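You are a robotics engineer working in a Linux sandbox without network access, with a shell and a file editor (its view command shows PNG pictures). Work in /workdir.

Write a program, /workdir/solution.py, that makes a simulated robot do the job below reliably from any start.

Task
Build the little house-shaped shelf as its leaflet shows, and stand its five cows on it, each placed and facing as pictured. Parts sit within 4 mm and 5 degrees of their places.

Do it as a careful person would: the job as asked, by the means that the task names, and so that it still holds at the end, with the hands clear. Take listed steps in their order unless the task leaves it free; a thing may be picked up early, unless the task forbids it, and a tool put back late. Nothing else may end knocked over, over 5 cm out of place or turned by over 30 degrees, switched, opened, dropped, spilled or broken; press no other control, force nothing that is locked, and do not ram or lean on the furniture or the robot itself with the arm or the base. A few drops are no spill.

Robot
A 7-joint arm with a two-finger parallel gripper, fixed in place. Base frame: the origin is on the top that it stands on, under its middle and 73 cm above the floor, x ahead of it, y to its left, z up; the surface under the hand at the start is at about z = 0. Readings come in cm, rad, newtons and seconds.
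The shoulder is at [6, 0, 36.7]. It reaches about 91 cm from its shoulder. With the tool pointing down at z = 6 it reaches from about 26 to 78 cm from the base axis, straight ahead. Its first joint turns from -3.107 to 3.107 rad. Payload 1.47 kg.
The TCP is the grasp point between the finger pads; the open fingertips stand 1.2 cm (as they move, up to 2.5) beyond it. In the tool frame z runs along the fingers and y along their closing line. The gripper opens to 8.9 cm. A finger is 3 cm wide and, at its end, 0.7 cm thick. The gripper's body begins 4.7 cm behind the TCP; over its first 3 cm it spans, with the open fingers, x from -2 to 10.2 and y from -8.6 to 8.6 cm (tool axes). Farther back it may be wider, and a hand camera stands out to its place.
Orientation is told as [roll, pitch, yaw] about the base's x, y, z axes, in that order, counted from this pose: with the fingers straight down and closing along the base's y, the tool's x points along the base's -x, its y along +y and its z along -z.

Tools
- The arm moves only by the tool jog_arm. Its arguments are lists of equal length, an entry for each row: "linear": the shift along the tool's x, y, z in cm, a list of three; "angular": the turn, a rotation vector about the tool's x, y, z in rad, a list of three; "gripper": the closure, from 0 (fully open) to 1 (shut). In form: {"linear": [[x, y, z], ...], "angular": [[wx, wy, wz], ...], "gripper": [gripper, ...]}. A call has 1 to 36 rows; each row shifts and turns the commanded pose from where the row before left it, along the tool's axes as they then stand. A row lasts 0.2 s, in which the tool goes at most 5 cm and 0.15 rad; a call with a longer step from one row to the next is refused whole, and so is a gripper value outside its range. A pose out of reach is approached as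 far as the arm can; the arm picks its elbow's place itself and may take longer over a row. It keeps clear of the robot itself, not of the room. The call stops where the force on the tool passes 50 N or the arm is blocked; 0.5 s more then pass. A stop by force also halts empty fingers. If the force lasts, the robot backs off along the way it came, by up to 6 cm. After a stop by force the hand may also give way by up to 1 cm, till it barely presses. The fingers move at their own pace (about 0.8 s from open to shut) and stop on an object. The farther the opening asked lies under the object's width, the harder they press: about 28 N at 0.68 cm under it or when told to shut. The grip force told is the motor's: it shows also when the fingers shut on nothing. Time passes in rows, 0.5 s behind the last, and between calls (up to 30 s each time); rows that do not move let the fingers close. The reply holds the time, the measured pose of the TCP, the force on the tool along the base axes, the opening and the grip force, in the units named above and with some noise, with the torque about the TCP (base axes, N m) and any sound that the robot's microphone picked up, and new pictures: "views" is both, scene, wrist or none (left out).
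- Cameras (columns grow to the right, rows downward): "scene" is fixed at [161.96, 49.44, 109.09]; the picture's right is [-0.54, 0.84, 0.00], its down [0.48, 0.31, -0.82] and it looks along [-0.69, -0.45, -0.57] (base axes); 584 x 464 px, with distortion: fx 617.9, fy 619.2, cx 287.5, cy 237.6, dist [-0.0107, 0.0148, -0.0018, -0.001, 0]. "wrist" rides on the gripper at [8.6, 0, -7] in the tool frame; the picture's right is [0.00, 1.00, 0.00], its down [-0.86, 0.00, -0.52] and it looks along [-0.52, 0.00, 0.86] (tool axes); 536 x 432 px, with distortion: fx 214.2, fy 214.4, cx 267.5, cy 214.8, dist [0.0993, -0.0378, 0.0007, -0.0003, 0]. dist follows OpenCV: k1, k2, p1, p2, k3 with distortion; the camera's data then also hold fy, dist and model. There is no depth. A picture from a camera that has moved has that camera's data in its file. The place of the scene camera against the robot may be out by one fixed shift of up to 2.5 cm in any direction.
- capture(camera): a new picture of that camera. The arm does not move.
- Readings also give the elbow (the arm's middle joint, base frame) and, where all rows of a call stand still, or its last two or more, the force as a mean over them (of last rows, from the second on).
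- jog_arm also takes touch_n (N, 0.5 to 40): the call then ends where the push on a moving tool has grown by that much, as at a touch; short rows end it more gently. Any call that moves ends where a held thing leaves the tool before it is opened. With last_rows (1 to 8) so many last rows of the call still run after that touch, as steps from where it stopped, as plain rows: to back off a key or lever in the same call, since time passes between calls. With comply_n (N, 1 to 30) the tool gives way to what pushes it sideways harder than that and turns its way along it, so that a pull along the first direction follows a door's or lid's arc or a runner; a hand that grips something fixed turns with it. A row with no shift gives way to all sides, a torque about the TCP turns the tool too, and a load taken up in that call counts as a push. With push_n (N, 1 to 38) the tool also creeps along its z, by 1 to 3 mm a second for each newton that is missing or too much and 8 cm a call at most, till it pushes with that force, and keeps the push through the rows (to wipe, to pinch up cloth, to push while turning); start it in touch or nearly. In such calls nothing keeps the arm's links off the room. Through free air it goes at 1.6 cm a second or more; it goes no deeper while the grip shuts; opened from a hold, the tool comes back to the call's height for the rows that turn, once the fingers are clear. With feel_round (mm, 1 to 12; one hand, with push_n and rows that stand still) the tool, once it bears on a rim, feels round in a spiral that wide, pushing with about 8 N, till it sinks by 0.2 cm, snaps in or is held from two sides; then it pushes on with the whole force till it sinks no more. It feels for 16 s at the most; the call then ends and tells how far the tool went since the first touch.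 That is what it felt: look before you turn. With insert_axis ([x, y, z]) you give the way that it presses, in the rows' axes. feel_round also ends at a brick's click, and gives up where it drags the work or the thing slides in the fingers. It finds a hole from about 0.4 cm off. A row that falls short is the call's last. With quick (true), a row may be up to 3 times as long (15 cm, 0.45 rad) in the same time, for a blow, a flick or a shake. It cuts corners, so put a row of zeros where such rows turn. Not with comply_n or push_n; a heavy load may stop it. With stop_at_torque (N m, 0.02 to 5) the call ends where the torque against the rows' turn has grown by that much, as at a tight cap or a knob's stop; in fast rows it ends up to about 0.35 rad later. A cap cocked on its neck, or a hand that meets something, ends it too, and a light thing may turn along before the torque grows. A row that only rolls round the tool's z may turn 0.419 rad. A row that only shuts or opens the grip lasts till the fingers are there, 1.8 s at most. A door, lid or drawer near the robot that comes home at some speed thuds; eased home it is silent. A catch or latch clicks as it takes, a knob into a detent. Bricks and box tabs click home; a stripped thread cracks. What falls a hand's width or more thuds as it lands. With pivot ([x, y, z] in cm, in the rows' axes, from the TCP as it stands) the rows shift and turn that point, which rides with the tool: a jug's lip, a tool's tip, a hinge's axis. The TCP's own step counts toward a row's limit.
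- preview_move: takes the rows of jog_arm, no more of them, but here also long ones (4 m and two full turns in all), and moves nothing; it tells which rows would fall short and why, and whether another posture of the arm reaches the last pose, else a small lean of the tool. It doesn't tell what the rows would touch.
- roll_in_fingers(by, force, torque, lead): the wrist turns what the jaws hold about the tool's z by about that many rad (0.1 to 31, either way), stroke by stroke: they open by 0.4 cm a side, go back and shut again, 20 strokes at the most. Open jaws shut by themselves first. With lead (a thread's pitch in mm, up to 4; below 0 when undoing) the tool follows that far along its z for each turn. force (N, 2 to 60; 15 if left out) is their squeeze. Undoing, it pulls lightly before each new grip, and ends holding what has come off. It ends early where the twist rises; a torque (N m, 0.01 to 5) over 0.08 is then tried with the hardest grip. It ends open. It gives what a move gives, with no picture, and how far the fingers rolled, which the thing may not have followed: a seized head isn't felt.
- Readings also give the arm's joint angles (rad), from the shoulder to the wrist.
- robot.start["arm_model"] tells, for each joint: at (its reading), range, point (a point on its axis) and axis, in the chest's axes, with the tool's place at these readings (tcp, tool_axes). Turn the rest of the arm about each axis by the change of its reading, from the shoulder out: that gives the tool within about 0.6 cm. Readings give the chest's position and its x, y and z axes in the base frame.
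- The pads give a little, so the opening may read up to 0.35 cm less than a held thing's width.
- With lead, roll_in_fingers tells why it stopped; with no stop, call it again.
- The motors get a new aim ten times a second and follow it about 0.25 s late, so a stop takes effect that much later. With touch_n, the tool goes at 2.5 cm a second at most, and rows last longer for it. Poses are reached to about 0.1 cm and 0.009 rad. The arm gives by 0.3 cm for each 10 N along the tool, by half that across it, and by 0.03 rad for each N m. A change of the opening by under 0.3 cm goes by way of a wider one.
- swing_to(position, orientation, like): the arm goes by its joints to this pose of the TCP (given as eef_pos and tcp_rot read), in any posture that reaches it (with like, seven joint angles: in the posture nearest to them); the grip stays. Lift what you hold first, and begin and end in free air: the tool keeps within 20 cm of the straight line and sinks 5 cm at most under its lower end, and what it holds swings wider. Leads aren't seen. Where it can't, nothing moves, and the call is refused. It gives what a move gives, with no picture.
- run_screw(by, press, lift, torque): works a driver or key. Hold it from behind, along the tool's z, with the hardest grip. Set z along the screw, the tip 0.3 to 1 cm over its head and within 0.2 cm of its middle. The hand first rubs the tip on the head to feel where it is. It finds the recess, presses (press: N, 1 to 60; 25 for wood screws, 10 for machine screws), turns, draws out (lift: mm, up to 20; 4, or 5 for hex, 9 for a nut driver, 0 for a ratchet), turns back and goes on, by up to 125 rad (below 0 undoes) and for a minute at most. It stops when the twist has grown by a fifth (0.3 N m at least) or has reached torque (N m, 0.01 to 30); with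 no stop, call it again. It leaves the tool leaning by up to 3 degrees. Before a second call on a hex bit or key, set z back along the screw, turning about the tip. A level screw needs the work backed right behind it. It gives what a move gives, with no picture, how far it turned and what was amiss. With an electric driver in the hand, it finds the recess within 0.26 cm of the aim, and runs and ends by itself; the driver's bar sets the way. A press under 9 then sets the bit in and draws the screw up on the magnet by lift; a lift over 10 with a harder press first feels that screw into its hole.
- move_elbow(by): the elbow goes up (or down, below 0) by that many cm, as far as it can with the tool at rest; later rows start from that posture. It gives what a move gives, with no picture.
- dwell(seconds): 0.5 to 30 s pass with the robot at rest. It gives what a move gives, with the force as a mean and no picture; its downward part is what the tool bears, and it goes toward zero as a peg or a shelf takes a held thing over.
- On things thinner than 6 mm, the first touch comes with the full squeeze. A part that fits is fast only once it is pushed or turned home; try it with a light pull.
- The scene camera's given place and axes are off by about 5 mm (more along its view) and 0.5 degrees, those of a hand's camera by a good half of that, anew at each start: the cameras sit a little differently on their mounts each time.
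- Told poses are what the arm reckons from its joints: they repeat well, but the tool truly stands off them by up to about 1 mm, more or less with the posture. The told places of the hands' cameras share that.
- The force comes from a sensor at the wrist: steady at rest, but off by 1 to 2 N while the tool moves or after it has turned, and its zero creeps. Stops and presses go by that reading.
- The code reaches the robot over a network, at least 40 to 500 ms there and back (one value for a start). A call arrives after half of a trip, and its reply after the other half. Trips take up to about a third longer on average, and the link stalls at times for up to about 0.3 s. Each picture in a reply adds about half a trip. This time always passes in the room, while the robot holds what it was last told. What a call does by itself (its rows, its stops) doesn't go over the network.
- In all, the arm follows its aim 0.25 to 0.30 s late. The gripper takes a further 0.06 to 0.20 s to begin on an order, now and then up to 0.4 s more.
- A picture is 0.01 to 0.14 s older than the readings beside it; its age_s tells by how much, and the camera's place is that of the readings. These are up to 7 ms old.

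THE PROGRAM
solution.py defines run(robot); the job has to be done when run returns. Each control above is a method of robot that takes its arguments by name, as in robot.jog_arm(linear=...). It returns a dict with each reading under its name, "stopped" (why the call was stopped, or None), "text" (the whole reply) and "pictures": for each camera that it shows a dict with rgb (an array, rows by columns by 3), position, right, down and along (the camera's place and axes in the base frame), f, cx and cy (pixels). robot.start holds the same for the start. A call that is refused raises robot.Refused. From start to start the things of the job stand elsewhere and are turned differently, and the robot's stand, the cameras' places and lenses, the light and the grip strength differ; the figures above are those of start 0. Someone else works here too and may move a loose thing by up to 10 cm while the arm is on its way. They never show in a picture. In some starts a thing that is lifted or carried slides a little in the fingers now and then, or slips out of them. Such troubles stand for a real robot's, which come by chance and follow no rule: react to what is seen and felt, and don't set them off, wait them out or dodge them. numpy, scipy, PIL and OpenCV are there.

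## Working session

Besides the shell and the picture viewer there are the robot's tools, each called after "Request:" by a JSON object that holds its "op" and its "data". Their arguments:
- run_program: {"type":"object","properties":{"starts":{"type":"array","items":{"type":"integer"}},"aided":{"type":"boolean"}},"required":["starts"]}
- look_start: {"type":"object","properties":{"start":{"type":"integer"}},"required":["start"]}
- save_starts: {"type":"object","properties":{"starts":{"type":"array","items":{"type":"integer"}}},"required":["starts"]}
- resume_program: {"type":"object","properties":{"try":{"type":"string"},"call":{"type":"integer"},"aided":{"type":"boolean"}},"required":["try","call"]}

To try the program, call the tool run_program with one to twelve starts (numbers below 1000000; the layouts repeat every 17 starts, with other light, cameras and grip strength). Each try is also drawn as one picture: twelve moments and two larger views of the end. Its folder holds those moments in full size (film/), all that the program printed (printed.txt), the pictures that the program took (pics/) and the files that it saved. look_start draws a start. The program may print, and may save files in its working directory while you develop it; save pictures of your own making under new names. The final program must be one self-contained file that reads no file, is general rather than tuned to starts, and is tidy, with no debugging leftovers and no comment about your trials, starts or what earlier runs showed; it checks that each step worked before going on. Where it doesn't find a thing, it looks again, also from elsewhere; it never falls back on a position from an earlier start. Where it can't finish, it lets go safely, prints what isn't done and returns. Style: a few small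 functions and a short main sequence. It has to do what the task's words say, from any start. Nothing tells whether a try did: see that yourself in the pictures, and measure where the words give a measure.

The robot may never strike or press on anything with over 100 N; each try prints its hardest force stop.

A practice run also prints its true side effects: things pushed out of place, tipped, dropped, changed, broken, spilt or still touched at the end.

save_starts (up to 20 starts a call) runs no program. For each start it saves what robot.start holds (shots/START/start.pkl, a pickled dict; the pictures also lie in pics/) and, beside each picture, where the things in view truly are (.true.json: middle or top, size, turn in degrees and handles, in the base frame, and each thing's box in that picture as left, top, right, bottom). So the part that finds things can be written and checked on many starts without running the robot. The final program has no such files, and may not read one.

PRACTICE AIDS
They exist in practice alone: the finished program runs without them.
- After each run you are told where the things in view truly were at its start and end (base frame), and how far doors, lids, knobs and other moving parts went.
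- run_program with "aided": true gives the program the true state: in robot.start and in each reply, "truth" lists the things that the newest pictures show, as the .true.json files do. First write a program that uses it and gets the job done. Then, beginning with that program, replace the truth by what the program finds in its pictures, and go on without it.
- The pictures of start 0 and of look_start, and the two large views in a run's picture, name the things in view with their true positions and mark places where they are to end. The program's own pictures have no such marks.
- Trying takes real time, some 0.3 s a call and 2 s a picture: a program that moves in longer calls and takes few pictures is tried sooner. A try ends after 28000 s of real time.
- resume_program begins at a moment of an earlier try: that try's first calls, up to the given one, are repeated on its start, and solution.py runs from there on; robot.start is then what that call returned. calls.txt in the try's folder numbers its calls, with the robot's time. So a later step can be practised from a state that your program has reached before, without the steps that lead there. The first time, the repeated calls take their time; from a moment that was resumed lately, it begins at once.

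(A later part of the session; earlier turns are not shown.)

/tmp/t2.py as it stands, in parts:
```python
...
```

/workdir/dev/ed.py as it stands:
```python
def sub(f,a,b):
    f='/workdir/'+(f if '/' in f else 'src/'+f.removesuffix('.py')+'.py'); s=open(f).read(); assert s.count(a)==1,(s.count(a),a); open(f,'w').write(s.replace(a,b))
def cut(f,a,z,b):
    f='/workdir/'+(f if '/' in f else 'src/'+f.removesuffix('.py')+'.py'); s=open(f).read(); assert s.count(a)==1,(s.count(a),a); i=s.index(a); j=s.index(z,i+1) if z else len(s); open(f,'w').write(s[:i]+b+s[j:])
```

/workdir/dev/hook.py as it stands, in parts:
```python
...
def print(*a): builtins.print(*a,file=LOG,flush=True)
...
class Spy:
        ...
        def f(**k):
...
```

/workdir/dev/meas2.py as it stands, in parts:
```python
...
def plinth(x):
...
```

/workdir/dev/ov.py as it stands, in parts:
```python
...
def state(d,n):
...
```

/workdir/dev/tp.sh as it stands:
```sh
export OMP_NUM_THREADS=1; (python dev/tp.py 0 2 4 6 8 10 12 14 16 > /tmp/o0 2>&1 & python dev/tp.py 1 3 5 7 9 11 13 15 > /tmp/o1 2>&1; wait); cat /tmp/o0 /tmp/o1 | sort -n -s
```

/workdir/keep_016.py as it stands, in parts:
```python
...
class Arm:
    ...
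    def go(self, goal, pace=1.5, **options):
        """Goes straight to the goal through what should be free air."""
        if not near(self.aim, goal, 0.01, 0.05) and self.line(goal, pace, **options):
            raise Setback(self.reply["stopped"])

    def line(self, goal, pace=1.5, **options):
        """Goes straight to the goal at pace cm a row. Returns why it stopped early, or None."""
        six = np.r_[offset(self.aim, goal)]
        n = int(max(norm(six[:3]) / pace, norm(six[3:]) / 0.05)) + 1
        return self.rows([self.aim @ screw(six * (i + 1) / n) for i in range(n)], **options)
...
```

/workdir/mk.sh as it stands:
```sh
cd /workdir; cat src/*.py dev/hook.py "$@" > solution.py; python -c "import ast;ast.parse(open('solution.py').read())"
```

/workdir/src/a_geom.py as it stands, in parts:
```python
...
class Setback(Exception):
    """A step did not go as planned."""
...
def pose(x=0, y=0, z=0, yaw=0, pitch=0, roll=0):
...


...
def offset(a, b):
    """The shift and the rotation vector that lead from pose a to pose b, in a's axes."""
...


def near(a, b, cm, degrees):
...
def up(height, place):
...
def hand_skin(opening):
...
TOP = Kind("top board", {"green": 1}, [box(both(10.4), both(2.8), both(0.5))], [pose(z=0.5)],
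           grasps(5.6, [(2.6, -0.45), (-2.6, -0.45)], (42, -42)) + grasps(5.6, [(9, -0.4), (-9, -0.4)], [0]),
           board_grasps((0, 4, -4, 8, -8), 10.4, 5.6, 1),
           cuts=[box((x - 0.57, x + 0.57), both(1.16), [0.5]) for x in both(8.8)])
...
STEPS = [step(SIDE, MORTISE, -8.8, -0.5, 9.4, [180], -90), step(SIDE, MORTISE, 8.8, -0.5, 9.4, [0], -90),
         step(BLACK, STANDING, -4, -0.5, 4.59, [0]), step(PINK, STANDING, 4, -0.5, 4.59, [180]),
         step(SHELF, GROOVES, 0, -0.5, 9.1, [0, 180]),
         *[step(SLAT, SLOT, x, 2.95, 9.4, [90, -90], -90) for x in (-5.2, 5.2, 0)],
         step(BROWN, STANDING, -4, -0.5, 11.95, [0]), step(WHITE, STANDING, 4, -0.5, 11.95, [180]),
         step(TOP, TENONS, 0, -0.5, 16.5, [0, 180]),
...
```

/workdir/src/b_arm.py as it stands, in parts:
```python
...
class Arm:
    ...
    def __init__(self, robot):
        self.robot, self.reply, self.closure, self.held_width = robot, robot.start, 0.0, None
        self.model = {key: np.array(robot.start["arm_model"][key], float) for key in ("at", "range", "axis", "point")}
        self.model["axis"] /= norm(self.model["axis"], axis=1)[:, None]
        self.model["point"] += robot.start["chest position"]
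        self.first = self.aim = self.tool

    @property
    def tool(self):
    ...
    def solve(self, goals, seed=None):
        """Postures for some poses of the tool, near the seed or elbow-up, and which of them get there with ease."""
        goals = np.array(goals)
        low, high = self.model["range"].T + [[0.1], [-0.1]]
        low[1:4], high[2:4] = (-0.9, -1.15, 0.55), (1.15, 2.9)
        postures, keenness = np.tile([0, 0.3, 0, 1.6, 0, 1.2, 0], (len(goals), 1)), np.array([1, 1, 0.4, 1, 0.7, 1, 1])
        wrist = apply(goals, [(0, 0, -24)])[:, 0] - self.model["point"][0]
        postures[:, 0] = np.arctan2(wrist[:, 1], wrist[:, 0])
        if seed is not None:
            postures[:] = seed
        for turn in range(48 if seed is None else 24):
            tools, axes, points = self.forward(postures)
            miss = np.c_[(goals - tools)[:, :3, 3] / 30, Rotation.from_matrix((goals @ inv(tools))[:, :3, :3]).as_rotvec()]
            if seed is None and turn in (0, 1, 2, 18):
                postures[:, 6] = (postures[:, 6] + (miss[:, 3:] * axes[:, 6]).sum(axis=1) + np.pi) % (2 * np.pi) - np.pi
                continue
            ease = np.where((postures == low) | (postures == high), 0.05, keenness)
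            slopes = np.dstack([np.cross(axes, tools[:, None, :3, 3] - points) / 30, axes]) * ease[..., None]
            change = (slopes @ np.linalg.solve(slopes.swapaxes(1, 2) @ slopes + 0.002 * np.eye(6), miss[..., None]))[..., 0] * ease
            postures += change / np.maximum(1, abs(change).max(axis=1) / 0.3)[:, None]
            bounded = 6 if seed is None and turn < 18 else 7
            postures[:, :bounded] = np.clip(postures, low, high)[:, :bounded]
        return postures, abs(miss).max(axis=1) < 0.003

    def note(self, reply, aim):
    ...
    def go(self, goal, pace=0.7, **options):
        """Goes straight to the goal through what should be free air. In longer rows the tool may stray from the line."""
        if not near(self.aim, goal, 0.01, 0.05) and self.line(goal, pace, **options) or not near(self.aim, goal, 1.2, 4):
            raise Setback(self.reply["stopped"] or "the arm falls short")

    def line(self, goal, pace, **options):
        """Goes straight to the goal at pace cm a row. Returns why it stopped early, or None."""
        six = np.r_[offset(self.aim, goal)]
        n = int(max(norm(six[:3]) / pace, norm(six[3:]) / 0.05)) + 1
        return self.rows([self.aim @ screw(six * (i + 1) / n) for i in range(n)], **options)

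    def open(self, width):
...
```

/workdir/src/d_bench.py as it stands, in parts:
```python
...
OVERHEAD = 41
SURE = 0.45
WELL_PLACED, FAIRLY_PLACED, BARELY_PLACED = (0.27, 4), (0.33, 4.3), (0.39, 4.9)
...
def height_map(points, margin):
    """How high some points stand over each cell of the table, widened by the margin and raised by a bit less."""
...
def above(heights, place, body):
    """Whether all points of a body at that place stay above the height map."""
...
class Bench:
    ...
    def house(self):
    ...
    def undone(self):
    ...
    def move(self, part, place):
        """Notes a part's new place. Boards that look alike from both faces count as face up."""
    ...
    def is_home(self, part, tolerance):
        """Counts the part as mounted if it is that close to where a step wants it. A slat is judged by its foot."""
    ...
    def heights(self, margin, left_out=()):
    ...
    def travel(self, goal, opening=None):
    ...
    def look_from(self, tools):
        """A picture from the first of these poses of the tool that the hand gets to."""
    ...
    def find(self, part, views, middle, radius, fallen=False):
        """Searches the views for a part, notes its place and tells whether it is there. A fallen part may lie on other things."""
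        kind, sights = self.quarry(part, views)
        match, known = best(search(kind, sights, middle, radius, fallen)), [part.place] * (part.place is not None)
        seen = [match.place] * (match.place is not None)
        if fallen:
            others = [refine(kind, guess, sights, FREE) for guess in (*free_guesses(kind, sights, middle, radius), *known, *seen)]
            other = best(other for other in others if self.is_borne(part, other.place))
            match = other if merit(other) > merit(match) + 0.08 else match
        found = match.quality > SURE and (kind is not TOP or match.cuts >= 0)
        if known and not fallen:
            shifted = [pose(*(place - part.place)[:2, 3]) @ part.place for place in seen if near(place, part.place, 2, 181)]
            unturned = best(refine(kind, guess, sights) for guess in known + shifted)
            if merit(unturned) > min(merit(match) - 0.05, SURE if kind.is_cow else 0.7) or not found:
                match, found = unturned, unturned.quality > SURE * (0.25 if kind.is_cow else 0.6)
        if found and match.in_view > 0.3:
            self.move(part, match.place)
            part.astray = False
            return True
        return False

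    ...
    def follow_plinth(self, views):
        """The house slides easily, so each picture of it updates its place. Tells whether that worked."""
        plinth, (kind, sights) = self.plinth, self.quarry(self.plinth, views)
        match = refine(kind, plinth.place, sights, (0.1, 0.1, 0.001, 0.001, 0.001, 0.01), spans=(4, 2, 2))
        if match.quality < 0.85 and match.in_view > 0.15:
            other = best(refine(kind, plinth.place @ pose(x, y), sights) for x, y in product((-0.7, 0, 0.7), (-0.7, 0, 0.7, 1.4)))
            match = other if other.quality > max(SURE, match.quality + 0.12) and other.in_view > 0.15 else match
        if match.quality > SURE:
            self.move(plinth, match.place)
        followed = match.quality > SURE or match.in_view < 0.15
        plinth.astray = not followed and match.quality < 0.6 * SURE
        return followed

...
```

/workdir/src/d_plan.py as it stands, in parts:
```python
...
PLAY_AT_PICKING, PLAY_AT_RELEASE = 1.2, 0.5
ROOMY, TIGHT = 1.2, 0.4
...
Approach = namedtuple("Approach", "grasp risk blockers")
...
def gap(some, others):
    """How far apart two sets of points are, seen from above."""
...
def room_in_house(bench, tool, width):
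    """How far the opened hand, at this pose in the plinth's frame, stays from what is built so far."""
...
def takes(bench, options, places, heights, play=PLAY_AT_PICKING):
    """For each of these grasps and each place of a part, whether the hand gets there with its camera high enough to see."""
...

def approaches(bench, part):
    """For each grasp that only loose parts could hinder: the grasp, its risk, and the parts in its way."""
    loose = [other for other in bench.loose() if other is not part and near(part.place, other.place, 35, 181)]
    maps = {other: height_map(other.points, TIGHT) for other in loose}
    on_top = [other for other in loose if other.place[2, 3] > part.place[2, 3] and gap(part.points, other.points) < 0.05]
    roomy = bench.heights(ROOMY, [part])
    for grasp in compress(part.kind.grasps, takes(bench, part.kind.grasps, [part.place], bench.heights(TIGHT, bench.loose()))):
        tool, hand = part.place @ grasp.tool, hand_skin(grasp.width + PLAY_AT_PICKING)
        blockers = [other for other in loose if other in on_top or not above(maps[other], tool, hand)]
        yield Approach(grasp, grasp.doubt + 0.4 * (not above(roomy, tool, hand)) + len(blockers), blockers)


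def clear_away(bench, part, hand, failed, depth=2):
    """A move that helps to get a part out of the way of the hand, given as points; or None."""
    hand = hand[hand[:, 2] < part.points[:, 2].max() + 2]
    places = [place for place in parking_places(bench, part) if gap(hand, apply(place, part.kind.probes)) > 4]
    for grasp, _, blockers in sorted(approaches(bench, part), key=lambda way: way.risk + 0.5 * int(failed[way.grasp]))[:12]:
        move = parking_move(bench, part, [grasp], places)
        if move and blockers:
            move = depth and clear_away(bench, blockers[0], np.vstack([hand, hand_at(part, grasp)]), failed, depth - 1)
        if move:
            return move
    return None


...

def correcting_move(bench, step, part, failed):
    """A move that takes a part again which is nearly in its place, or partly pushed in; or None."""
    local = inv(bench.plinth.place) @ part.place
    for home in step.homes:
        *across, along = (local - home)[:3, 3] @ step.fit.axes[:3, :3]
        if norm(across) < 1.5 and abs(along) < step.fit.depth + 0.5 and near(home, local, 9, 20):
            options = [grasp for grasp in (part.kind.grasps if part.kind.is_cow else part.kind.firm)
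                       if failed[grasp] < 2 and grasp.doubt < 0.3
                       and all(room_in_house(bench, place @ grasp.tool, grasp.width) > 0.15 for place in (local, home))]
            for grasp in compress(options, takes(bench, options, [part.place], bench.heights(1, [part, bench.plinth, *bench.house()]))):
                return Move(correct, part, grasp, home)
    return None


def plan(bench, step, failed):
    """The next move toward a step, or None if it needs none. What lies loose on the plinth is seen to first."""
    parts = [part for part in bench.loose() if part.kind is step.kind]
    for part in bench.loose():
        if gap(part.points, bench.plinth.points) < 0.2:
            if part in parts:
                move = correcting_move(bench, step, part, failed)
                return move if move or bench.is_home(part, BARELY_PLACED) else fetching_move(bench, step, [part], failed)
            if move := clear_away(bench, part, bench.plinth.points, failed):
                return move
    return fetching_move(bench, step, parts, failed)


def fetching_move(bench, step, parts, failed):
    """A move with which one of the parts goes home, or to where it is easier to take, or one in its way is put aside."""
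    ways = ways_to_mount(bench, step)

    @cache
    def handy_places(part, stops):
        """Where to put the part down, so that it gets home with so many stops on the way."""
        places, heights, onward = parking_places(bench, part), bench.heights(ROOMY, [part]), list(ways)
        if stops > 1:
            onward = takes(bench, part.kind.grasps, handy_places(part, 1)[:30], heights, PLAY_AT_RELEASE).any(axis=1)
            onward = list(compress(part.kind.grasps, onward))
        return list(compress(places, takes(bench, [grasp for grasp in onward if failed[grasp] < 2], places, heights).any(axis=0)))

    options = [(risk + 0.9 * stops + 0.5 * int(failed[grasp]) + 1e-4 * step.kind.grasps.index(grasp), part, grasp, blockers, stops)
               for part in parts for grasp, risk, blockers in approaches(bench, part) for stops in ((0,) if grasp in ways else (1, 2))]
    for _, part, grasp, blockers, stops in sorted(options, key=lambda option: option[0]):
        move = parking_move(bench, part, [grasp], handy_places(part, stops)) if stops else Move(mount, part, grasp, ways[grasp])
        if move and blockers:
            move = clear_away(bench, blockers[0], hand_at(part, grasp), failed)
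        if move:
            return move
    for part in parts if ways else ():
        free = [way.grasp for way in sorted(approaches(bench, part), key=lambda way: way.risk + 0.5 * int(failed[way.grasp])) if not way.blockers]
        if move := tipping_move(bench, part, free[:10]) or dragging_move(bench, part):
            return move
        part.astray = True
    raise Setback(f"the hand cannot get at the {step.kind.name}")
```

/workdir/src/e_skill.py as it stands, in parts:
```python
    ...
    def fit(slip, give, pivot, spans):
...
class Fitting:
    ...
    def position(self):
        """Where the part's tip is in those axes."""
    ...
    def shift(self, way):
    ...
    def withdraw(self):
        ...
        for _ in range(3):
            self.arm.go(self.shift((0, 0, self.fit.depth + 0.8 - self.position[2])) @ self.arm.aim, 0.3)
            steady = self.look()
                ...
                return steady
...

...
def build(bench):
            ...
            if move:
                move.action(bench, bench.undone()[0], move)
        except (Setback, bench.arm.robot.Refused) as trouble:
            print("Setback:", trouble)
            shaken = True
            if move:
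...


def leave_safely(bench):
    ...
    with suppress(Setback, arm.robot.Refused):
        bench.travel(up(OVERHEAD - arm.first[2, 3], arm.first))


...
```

```bash
cd /workdir; grep -n "PLAN\|Setback\|verify\|house#" runs/021_start82/log.txt | tail -50 | cut -c1-200; cat dev/t2.py; cat dev/ov.py
```

```text
59:PLAN#50 side board : 4 g0 home
109:  verify#89 side  4 q0.96 v0.61 (0.08 -0.02 0.03)(-0.1 0.2 0.8)
110:PLAN#89 side board : 3 g3 park(72 -21 2)
126:Setback: the part slipped out of the fingers
147:PLAN#119 side board : 3 g0 home
190:  verify#152 side  3 q0.94 v0.59 (0.01 0.05 -0.05)(0.2 -0.0 -0.1)
191:PLAN#152 black cow : 14 g0 park(35 -0 2)
206:Setback: the part slipped out of the fingers
229:PLAN#182 black cow : 14 DRAG park(30 -36 1)
261:PLAN#208 black cow : 14 g133 park(63 -0 2)
285:PLAN#226 black cow : 14 g4 home
320:  verify#255 black 14 q0.93 v1.00 (-0.04 -0.07 -0.07)(-0.4 0.2 0.8)
321:PLAN#255 pink cow : 11 g4 home
362:  verify#289 pink  11 q0.97 v1.00 (-0.19 0.08 -0.07)(0.3 -1.0 0.1)
363:PLAN#289 shelf board : 6 g1 home
423:  verify#331 shelf 6 q0.94 v0.34 (0.00 -0.11 0.09)(0.6 -0.1 0.5)
424:PLAN#331 slat : 9 g0 home
446:  house#348 q0.00 v0.03 (-0.00 -0.00 0.00)(0.0 0.0 -0.0)
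476:  verify#371 slat 9 q0.92 v0.51 (0.05 -0.34 -0.06)(2.4 0.2 -0.0)
477:PLAN#371 slat : 8 g1 home
505:  house#389 q0.00 v0.00 (0.00 0.00 0.00)(-0.0 -0.0 0.0)
517:  house#396 q0.60 v0.61 (0.05 -0.01 0.00)(-0.0 -0.0 -0.4)
538:  verify#412 slat 8 q0.98 v0.52 (0.02 -0.23 -0.08)(1.6 -0.0 -0.1)
539:PLAN#412 slat : 7 g15 park(19 -22 1)
569:PLAN#436 slat : 7 g1 home
584:Setback: the part slipped out of the fingers
628:PLAN#482 straighten
640:PLAN#493 straighten
641:PLAN#493 slat : 7 g1 home
672:  house#514 q0.00 v0.00 (0.00 0.00 -0.00)(-0.0 -0.0 0.0)
711:  verify#544 slat 7 q0.95 v0.51 (0.01 -0.26 -0.11)(1.9 -0.0 -0.0)
734:PLAN#558 straighten
735:PLAN#558 brown cow : 12 g5 home
772:  verify#588 brown 12 q0.93 v0.76 (-0.07 -0.11 -0.03)(0.1 0.3 0.5)
798:PLAN#602 straighten
799:PLAN#602 white cow : 13 g8 home
820:  house#617 q0.59 v0.22 (0.34 -0.04 0.00)(-0.0 0.0 -0.1)
844:  house#636 q0.92 v0.76 (-0.36 0.01 -0.00)(-0.0 0.0 0.1)
845:  verify#636 white 13 q0.89 v0.88 (0.44 0.05 -0.03)(0.3 -0.5 0.2)
861:Setback: the hand cannot get at the white cow
877:Setback: the hand cannot get at the white cow
893:Setback: the hand cannot get at the white cow
909:Setback: the hand cannot get at the white cow
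925:Setback: the hand cannot get at the white cow
941:Setback: the hand cannot get at the white cow
957:Setback: the hand cannot get at the white cow
973:Setback: the hand cannot get at the white cow
989:Setback: the hand cannot get at the white cow
1005:Setback: the hand cannot get at the white cow
1021:Setback: the hand cannot get at the white cow
import sys; A=sys.argv[1:]; __name__='x'
exec(open('dev/ov.py').read()); f2=lambda v,n=2:' '.join(('%.*f'%(n,x)).replace('0.','.') for x in v); ims=[]
for a in A:
    d,n=a.split(':'); b,r=state('runs/'+d.replace('s','_start'),n); b.arm.rows=lambda *a,**k:None; v=b.view(); P=b.plinth; k,S=b.quarry(P,[v])
    t=[t for t in r['truth'] if t['name']=='green plinth'][0]['centre']; yaw=np.degrees(np.arctan2(P.place[1,0],P.place[0,0])); pl=pose(*t[:2],0,yaw)
    sh=lambda m:'q%s(%s)'%(f2([m.quality]),f2(offset(pl,m.place)[0][:2]))
    PL=(0.1, 0.1, 0.001, 0.001, 0.001, 0.01); m=refine(k,pl,S,PL,spans=(4,2,2))
    print(a,'z',f2(P.place[2,[0,1,3]],3),'first',sh(refine(k,P.place,S,PL,spans=(4,2,2))),'from truth',sh(m),'multi',*[sh(m) for m in sorted((refine(k,P.place@pose(x,y),S) for x,y in product((-0.7, 0, 0.7), (-0.7, 0, 0.7, 1.4))),key=merit)[::-1][:3]])
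    e=v.edges(k,m.place,S[0][1],2,True); px=v.project(apply(m.place,e.points)); c=px.mean(0); Z=2.2; M=np.float32([[Z,0,160-Z*c[0]],[0,Z,200-Z*c[1]]])
    im=cv2.warpAffine(r['pictures']['wrist']['rgb'][...,::-1].copy(),M,(320,400),flags=cv2.INTER_CUBIC)
    for u,ok in zip(px,norm(px-e.found,axis=1)<1.3): cv2.circle(im,tuple(np.int32(np.round(M@[*u,1]))),1,(0,255*int(ok),255),-1)
    ims.append(im)
cv2.imwrite('v/a.png',np.hstack(ims))
# usage: ov.py out.png dir:n dir:n ...   overlay of the believed outlines
import sys,pickle,glob
exec(''.join(open(f).read() for f in sorted(glob.glob('src/[a-e]_*.py'))))
def state(d,n):
    r,pl,mount,held,inh,names=pickle.load(open(f'{d}/r{int(n):03d}.pkl','rb'))[:6]
    class R: start=pickle.load(open('shots/0/start.pkl','rb'))
    b=Bench(R); b.mount[:]=mount
    if 'eef_pos' in r: b.arm.reply=r; b.arm.aim=b.arm.tool
    K={p.kind.name:p.kind for p in b.parts}
    for p,nm in zip(b.parts,names): p.kind=K[nm]
    for p,(pl_,h) in zip(b.parts,pl): p.place,p.home=pl_,h
    if held is not None: b.held,b.in_hand=b.parts[held],inh
    return b,r
def draw(b,r,S=1.5,lines=True):
    cam='wrist' if 'wrist' in r['pictures'] else 'scene'
    v=View(r['pictures'][cam],b.mount*(cam=='wrist')); im=cv2.resize(r['pictures'][cam]['rgb'][...,::-1],None,fx=S,fy=S,interpolation=cv2.INTER_CUBIC)
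    im=np.uint8(255*(im/255)**.75)
    for p in b.parts if lines else []:
        if p.place is None or p.kind is LEAFLET: continue
        pl=b.arm.tool@b.in_hand if p is b.held else p.place
        try: pts,_=v.outline(p.kind.solids,pl)
        except Exception: continue
        for u in (v.project(apply(pl,pts))+.5)*S-.5:
            if abs(u).max()<3000: cv2.circle(im,tuple(np.int32(np.round(u))),1,(0,0,255) if p is b.held else (0,255,255),-1)
    return im
if __name__=='__main__':
    ims=[]
    for a in sys.argv[2:]:
        d,ns=a.split(':')
        for n in ns.split(','):
            b,r=state('runs/'+d.replace('s','_start'),n.strip('-')); im=draw(b,r,1.2,'-' not in n)[:450]; cv2.putText(im,d+':'+n,(5,20),0,.6,(255,255,255),2); ims.append(im)
    ims=[cv2.resize(i,(643,450)) for i in ims]; c=2 if len(ims)<5 else 3
    while len(ims)%c: ims.append(ims[0]*0)
    cv2.imwrite(sys.argv[1],np.vstack([np.hstack(ims[i:i+c]) for i in range(0,len(ims),c)]))
```

```bash
cd /workdir; cat > dev/p.py <<'EOF'
from ed import *
sub('d_bench','(kind is not TOP or match.cuts >= 0)','(kind is not TOP or match.cuts >= (0 if known else 0.1))')
sub('e_skill','self.shift((0, 0, self.fit.depth + 0.8 - self.position[2]))','self.shift((0, 0, 1.55 * self.fit.depth - self.position[2]))')
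sub('d_bench','other.quality > max(SURE, match.quality + 0.12)','other.quality > max(0.7, match.quality + 0.12)')
sub('b_arm','        self.first = self.aim = self.tool\n','        self.first = self.aim = self.tool\n        self.barred = []\n')
cut('b_arm','        if not near(self.aim, goal, 0.01, 0.05) and self.line','    def line','''        if not near(self.aim, goal, 0.01, 0.05) and self.line(goal, pace, **options):
            raise Setback(self.reply["stopped"])
        if not near(self.aim, goal, 1.2, 4):
            self.barred.append(goal)
            raise Setback("the arm falls short")

''')
sub('b_arm','''        return postures, abs(miss).max(axis=1) < 0.003
''','''        for barred in self.barred:
            miss[(norm((goals - barred)[:, :2, 3], axis=1) < 4) & (norm((goals - barred)[:, :3, :3], axis=(1, 2)) < 0.3)] = 1
        return postures, abs(miss).max(axis=1) < 0.003
''')
sub('d_plan','''               for part in parts for grasp, risk, blockers in approaches(bench, part) for stops in ((0,) if grasp in ways else (1, 2))]''',
'''               for part in parts for grasp, risk, blockers in approaches(bench, part, failed) for stops in ((0,) if grasp in ways else (1, 2))]''')
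sub('d_plan','options = [(risk + 0.9 * stops + 0.5 * int(failed[grasp]) + 1e-4','options = [(risk + 0.9 * stops + 1e-4')
sub('d_plan','''        free = [way.grasp for way in sorted(approaches(bench, part), key=lambda way: way.risk + 0.5 * int(failed[way.grasp])) if not way.blockers]''',
'''        free = [way.grasp for way in approaches(bench, part, failed) if not way.blockers]''')
sub('d_plan','''sorted(approaches(bench, part), key=lambda way: way.risk + 0.5 * int(failed[way.grasp]))[:12]''','approaches(bench, part, failed)[:12]')
cut('d_plan','def approaches(','def clear_away','''def approaches(bench, part, failed):
    """The grasps that only loose parts could hinder, with their risk and the parts in their way; the safest first."""
    loose = [other for other in bench.loose() if other is not part and near(part.place, other.place, 35, 181)]
    maps = {other: height_map(other.points, TIGHT) for other in loose}
    on_top = [other for other in loose if other.place[2, 3] > part.place[2, 3] and gap(part.points, other.points) < 0.05]
    options, roomy, ways = [grasp for grasp in part.kind.grasps if failed[grasp] < 3], bench.heights(ROOMY, [part]), []
    for grasp in compress(options, takes(bench, options, [part.place], bench.heights(TIGHT, bench.loose()))):
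        tool, hand = part.place @ grasp.tool, hand_skin(grasp.width + PLAY_AT_PICKING)
        blockers = [other for other in loose if other in on_top or not above(maps[other], tool, hand)]
        ways.append(Approach(grasp, grasp.doubt + 0.5 * int(failed[grasp]) + 0.4 * (not above(roomy, tool, hand)) + len(blockers), blockers))
    return sorted(ways, key=lambda way: way.risk)


''')
sub('e_skill','''                move.action(bench, bench.undone()[0], move)
''','''                move.action(bench, bench.undone()[0], move)
                for grasp in move.part.kind.grasps:
                    failed[grasp] = min(failed[grasp], 1.5)
''')
EOF
cd dev && python p.py && cd .. && cat > /tmp/t.py <<'EOF'
__name__='x'
exec(open('dev/ov.py').read())
b,r=state('runs/021_start82',[f for f in sorted(glob.glob('runs/021_start82/r6*.pkl')) if int(f[-7:-4])>640][0][-7:-4])
for p in b.parts:
    if p.home is not None:
        p.home=[s.homes[0] for s in STEPS if np.allclose(s.homes[0],p.home)][0]
st=b.undone()[0]; part=b.parts[13]; print(st.kind.name, part.kind.name)
local=inv(b.plinth.place)@part.place; home=st.homes[0]; print(offset(home,local))
for i,g in enumerate(part.kind.grasps):
    rm=[room_in_house(b,pl@g.tool,g.width) for pl in (local,home)]
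    if min(rm)>-0.1 or i<10: print(i,g.width,round(g.doubt,2),np.round(rm,2),takes(b,[g],[part.place],b.heights(1,[part,b.plinth,*b.house()])))
EOF
python /tmp/t.py
```

```text
white cow white cow
(array([-0.44303772, -0.04530622, -0.02764564]), array([-0.00556458,  0.00845364,  0.00326484]))
0 2 0.0 [-1.   -0.96] [[ True]]
1 2 0.0 [-1.   -0.96] [[ True]]
2 2 0.0 [-0.98 -0.94] [[ True]]
3 2 0.0 [-0.98 -0.94] [[ True]]
4 2 0.0 [-0.82 -0.71] [[ True]]
5 2 0.0 [-0.84 -0.59] [[ True]]
6 2 0.0 [-0.82 -0.71] [[False]]
7 2 0.0 [-0.84 -0.69] [[False]]
8 2 0.0 [-0.69 -0.68] [[ True]]
9 2 0.0 [-0.75 -0.99] [[False]]
19 2 0.6 [0.3  0.46] [[False]]
27 2 0.44 [-0.04  0.17] [[ True]]
29 2 0.6 [0.08 0.47] [[ True]]
```

```bash
cd /workdir; cat > dev/p.py <<'EOF'
from ed import *
sub('d_plan','def correcting_move(bench, step, part, failed):','def correcting_move(bench, step, part, failed, doubt=0.3, clearance=0.15):')
sub('d_plan','grasp.doubt < 0.3\n','grasp.doubt < doubt\n')
sub('d_plan','grasp.width) > 0.15 for place','grasp.width) > clearance for place')
sub('d_plan','''                move = correcting_move(bench, step, part, failed)
                return move if move or bench.is_home(part, BARELY_PLACED) else fetching_move(bench, step, [part], failed)
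''','''                if (move := correcting_move(bench, step, part, failed)) or bench.is_home(part, BARELY_PLACED):
                    return move
                return correcting_move(bench, step, part, failed, 0.7, 0) or fetching_move(bench, step, [part], failed)
''')
EOF
cd dev && python p.py && cd .. && sh mk.sh && cat dev/ev.py dev/sb.sh; ls runs/021_start61; cat dev/tx.py | head -30
```

```text
# final errors from the truth in the last pictures (aided runs)
import sys,glob,pickle,numpy as np
G={'side':[(-8.8,-.5,9.4),(8.8,-.5,9.4)],'slat':[(x,2.95,9.3) for x in(-5.2,0,5.2)],'shelf b':[(0,-.5,9.1)],'top b':[(0,-.5,16.5)],'roof':[(0,-.5,22.6)],'black':[(-4,-.5,4.6)],'pink':[(4,-.5,4.6)],'brown':[(-4,-.5,12)],'white':[(4,-.5,12)],'yellow':[(0,-.5,19.4)]}
for d in sys.argv[1:]:
    E={}
    for f in sorted(glob.glob(d+'/r[0-9]*.pkl'),key=lambda f:int(f.split('/r')[-1][:-4]))[-8:]:
        r,pl=pickle.load(open(f,'rb'))[:2]; T=r.get('truth') or []; P=[t for t in T if t['name']=='green plinth']
        for t in T if P else []:
            c=(np.array(t['centre'])-P[0]['centre'])@pl[0][0][:3,:3]+(0,0,1.1)
            for k,gs in G.items():
                for i,g in enumerate(gs):
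                    if k in t['name'] and np.linalg.norm(c-g)<2: E[k,i]=(c-g,(t['yaw']-P[0]['yaw']+45)%90-45,t['tilt'])
    print(d[5:],len(E),'seen',*['%s%d(%.2f %.2f %.1f)%d,%d'%(k[:5],i,*e,y,t) for (k,i),(e,y,t) in E.items() if np.linalg.norm(e)>.24 or abs(y)>2 or t>1])
# setbacks with the plan before each
for d in "$@"; do echo -n "${d#runs/}: "; grep -e '^PLAN' -e '^Setback' -e Error $d/log.txt | grep -B1 --no-group-separator -e '^Setback' -e Error -e straighten -e DRAG -e CORRECT| sed -e 's/^PLAN//; s/ board//g; s/ cow//g; s/^Setback: \(the \)\?/!/; s/ : /:/; s/park(.*/P/; s/ home//' | cut -c1-42 | uniq -c | sed 's/^ *1 //; s/^ *\([0-9]*\) /\1x /' | tr '\n' '|' | cut -c1-${W:-600}; echo; done
calls.txt
film
film.png
log.txt
pics
printed.txt
r005.pkl
r007.pkl
r009.pkl
r011.pkl
r015.pkl
r018.pkl
r022.pkl
r024.pkl
r029.pkl
r033.pkl
r039.pkl
r041.pkl
r044.pkl
r057.pkl
r059.pkl
r063.pkl
r067.pkl
r075.pkl
r080.pkl
r084.pkl
r089.pkl
r091.pkl
r095.pkl
r098.pkl
r100.pkl
r104.pkl
r117.pkl
r119.pkl
r123.pkl
r135.pkl
r140.pkl
r148.pkl
r160.pkl
r163.pkl
r169.pkl
r181.pkl
r190.pkl
r201.pkl
r218.pkl
r222.pkl
r229.pkl
r233.pkl
r239.pkl
r241.pkl
r244.pkl
r250.pkl
r254.pkl
r257.pkl
r262.pkl
r264.pkl
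r270.pkl
r274.pkl
r280.pkl
r282.pkl
r286.pkl
r300.pkl
r304.pkl
r310.pkl
r314.pkl
r320.pkl
r322.pkl
r326.pkl
r329.pkl
r331.pkl
r333.pkl
r336.pkl
r340.pkl
r346.pkl
r359.pkl
r362.pkl
r368.pkl
r372.pkl
r378.pkl
r381.pkl
r385.pkl
r398.pkl
r401.pkl
r403.pkl
r405.pkl
r420.pkl
r429.pkl
r442.pkl
r444.pkl
r446.pkl
r448.pkl
r453.pkl
r463.pkl
r479.pkl
r482.pkl
r484.pkl
r486.pkl
r488.pkl
r490.pkl
r495.pkl
r499.pkl
r506.pkl
r508.pkl
r513.pkl
r516.pkl
r519.pkl
r523.pkl
r527.pkl
r534.pkl
r536.pkl
r541.pkl
r544.pkl
r547.pkl
r551.pkl
r555.pkl
r562.pkl
r564.pkl
r567.pkl
r573.pkl
r581.pkl
r583.pkl
r585.pkl
r587.pkl
r592.pkl
r602.pkl
r604.pkl
r609.pkl
r611.pkl
r617.pkl
r621.pkl
r624.pkl
r627.pkl
r634.pkl
r649.pkl
r652.pkl
r654.pkl
r661.pkl
r670.pkl
r681.pkl
r683.pkl
r685.pkl
r687.pkl
r693.pkl
r697.pkl
r702.pkl
r704.pkl
r708.pkl
r714.pkl
r721.pkl
r724.pkl
r726.pkl
r728.pkl
solution.py
# right and wrong identifications of the green boards in the survey pictures
import sys,time; A=sys.argv[1:]; __name__='x'
exec(open('dev/ov.py').read())
LAY=pickle.load(open('dev/layouts.pkl','rb'))
for d in A:
    ns=[f[-7:-4] for f in sorted(glob.glob(d+'/r[0-9][0-9][0-9].pkl'))][:9]; b,_=state(d,ns[8]); b.arm.rows=lambda *a,**k:None; V=[]; tr=LAY[int(d.split('start')[1])%17]
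    for n in ns[:8]: b.arm.reply=pickle.load(open(f'{d}/r{n}.pkl','rb'))[0]; V.append(b.view())
    for p in b.parts[3:]: p.place=None
    o=[]
    for p in b.parts[3:6]:
        ms=search(p.kind,b.sights(V,p),b.plinth.place[:3,3],60)
        right=lambda m:any(p.kind.name in t['name'] and norm(t['centre'][:2]-m.place[:2,3])<1.2 for t in tr)
        o.append(p.kind.name[:3]+' %.2f %.2f %.2f'%best(filter(right,ms))[1:]+' / %.2f %.2f %.2f'%best(m for m in ms if not right(m))[1:])
    print(d[5:],' | '.join(o).replace('0.','.'),flush=True)
```

```bash
cd /workdir; cat dev/tp.py; time sh dev/tp.sh | cut -c1-250
```

```text
import sys,pickle,glob,time
exec(''.join(open(f).read() for f in sorted(glob.glob('src/[a-e]_*.py'))))
LAY=pickle.load(open('dev/layouts.pkl','rb'))
def world(n):
    class R: start=pickle.load(open(f'shots/{n}/start.pkl','rb'))
    b=Bench(R); tr=list(LAY[n])
    for p in b.parts:
        k=p.kind; key={'plinth':'green pl'}.get(k.name,k.name); ts=[t for t in tr if key in t['name']]
        if not ts: p.place=pose(b.plinth.place[0,3],b.plinth.place[1,3]-{5:34,10:33,15:30}[n],0,-90); continue
        t=ts[0]; tr.remove(t)
        p.place=pose(*t['centre'][:2],0,t['yaw']+{'side board':180,'slat':90,'leaflet':90}.get(k.name,0))@k.rests[k in(SIDE,SLAT)]
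    b.fixtures=np.vstack([b.fixtures,apply(b.leaflet.place,skin(WALL,.5))]); b.racks=[(p.kind,p.place) for p in b.parts if p.kind in(SIDE,SLAT)]; v=View(R.start['pictures']['scene'],b.mount); v.label[:]=0; b.bare=cKDTree(bare_table(b,[v]))
    return b
if __name__=='__main__':
  for n in map(int,sys.argv[1:]):
    b=world(n); o=[]; t0=time.time()
    for s in STEPS:
        p=min([p for p in b.parts if p.kind is s.kind and p.home is None],key=lambda p:abs(norm(p.place[:2,3])-50)); w=s.kind.name[:3]
        try:
            for i in range(6):
                act,p,g,park=plan(b,s,Counter()); w+=':'+p.kind.name[:3]*(p.kind is not s.kind)+('%d'%p.kind.grasps.index(g) if g.width else 'DRAG')
                if act is mount: break
                w+='P'; p.place=park
        except Setback as e:
            p=[p for p in b.loose() if p.kind is s.kind][0]
            w+=':FAIL%s'%[s.kind.firm.index(g) for g in ways_to_mount(b,s)]
        if p.kind is not s.kind: p=[p for p in b.loose() if p.kind is s.kind][0]
        p.home=s.homes[0]; p.place=b.plinth.place@p.home; o.append(w)
    print(n,round(time.time()-t0),' '.join(o),flush=True)
0 14 sid:3 sid:6 bla:4 pin:4 she:1 sla:0 sla:15P:0 sla:24P:0 bro:0P:5 whi:4 top:DRAGP:5 yel:13P:0 roo:0
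1 9 sid:2 sid:0 bla:4 pin:4 she:1 sla:0 sla:0 sla:0 bro:19P:5 whi:2P:4 top:8 yel:0 roo:0
2 8 sid:2 sid:0 bla:0P:4 pin:4 she:1 sla:1 sla:15P:0 sla:1 bro:1P:5 whi:4 top:2 yel:0 roo:0
3 8 sid:16P:0 sid:26P:0 bla:4 pin:145P:4 she:1 sla:0 sla:0 sla:0 bro:10P:5 whi:12P:4 top:8 yel:0 roo:0
4 12 sid:37P:3 sid:DRAGP:16P:0 bla:4 pin:4 she:1 sla:0 sla:0 sla:0 bro:5 whi:2P:4 top:8 yel:0 roo:0
5 8 sid:21P:3 sid:16P:0 bla:4 pin:4 she:1 sla:0 sla:0 sla:1 bro:5 whi:13P:4 top:2 yel:0 roo:0
6 8 sid:2 sid:0 bla:208P:4 pin:0P:4 she:1 sla:0 sla:0 sla:0 bro:roo0P:5 whi:4 top:8 yel:0 roo:0
7 13 sid:2 sid:0 bla:4 pin:4 she:1 sla:1 sla:15P:1 sla:14P:1 bro:roo0P:35P:5 whi:0P:4 top:0 yel:13P:0 roo:0
8 10 sid:3 sid:16P:0 bla:4 pin:4 she:1 sla:0 sla:15P:0 sla:14P:0 bro:1P:5 whi:4 top:5 yel:1 roo:0
9 11 sid:0 sid:0 bla:0P:4 pin:0P:4 she:1 sla:1 sla:24P:1 sla:23P:1 bro:0P:5 whi:4 top:0 yel:0 roo:3
10 6 sid:0 sid:16P:0 bla:0P:4 pin:4 she:1 sla:0 sla:0 sla:1 bro:5 whi:4 top:0 yel:0 roo:0
11 7 sid:1 sid:0 bla:4 pin:4 she:1 sla:1 sla:24P:1 sla:14P:1 bro:0P:5 whi:4 top:0 yel:0 roo:2
12 14 sid:16P:0 sid:DRAGP:16P:0 bla:4 pin:0P:4 she:1 sla:2 sla:0 sla:0 bro:5 whi:0P:4 top:68P:2 yel:4 roo:0
13 5 sid:0 sid:0 bla:4 pin:4 she:1 sla:0 sla:0 sla:1 bro:5 whi:4 top:2 yel:0 roo:1
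14 8 sid:0 sid:3P:6 bla:0P:4 pin:4 she:1 sla:0 sla:1 sla:15P:1 bro:8 whi:0P:4 top:8 yel:0 roo:0
15 18 sid:0 sid:99P:2P:0 bla:4 pin:DRAGP:4 she:1 sla:roo0P:3 sla:0 sla:2 bro:5 whi:0P:4 top:18P:0 yel:0 roo:0
16 9 sid:16P:0 sid:16P:0 bla:4 pin:4 she:1 sla:0 sla:1 sla:15P:0 bro:5 whi:13P:4 top:8 yel:0 roo:0
real	1m31.859s
user	2m52.686s
sys	0m1.557s
```

```bash
cd /workdir; cat > dev/p.py <<'EOF'
from ed import *
sub('e_skill','''        bench.travel(up(OVERHEAD - arm.first[2, 3], arm.first))
''','''        bench.look_from([arm.aim @ pose(z=-12), up(12, arm.aim), up(OVERHEAD - arm.first[2, 3], arm.first)])
''')
EOF
cd dev && python p.py && cd .. && sh mk.sh
```

```text
(no output)
```

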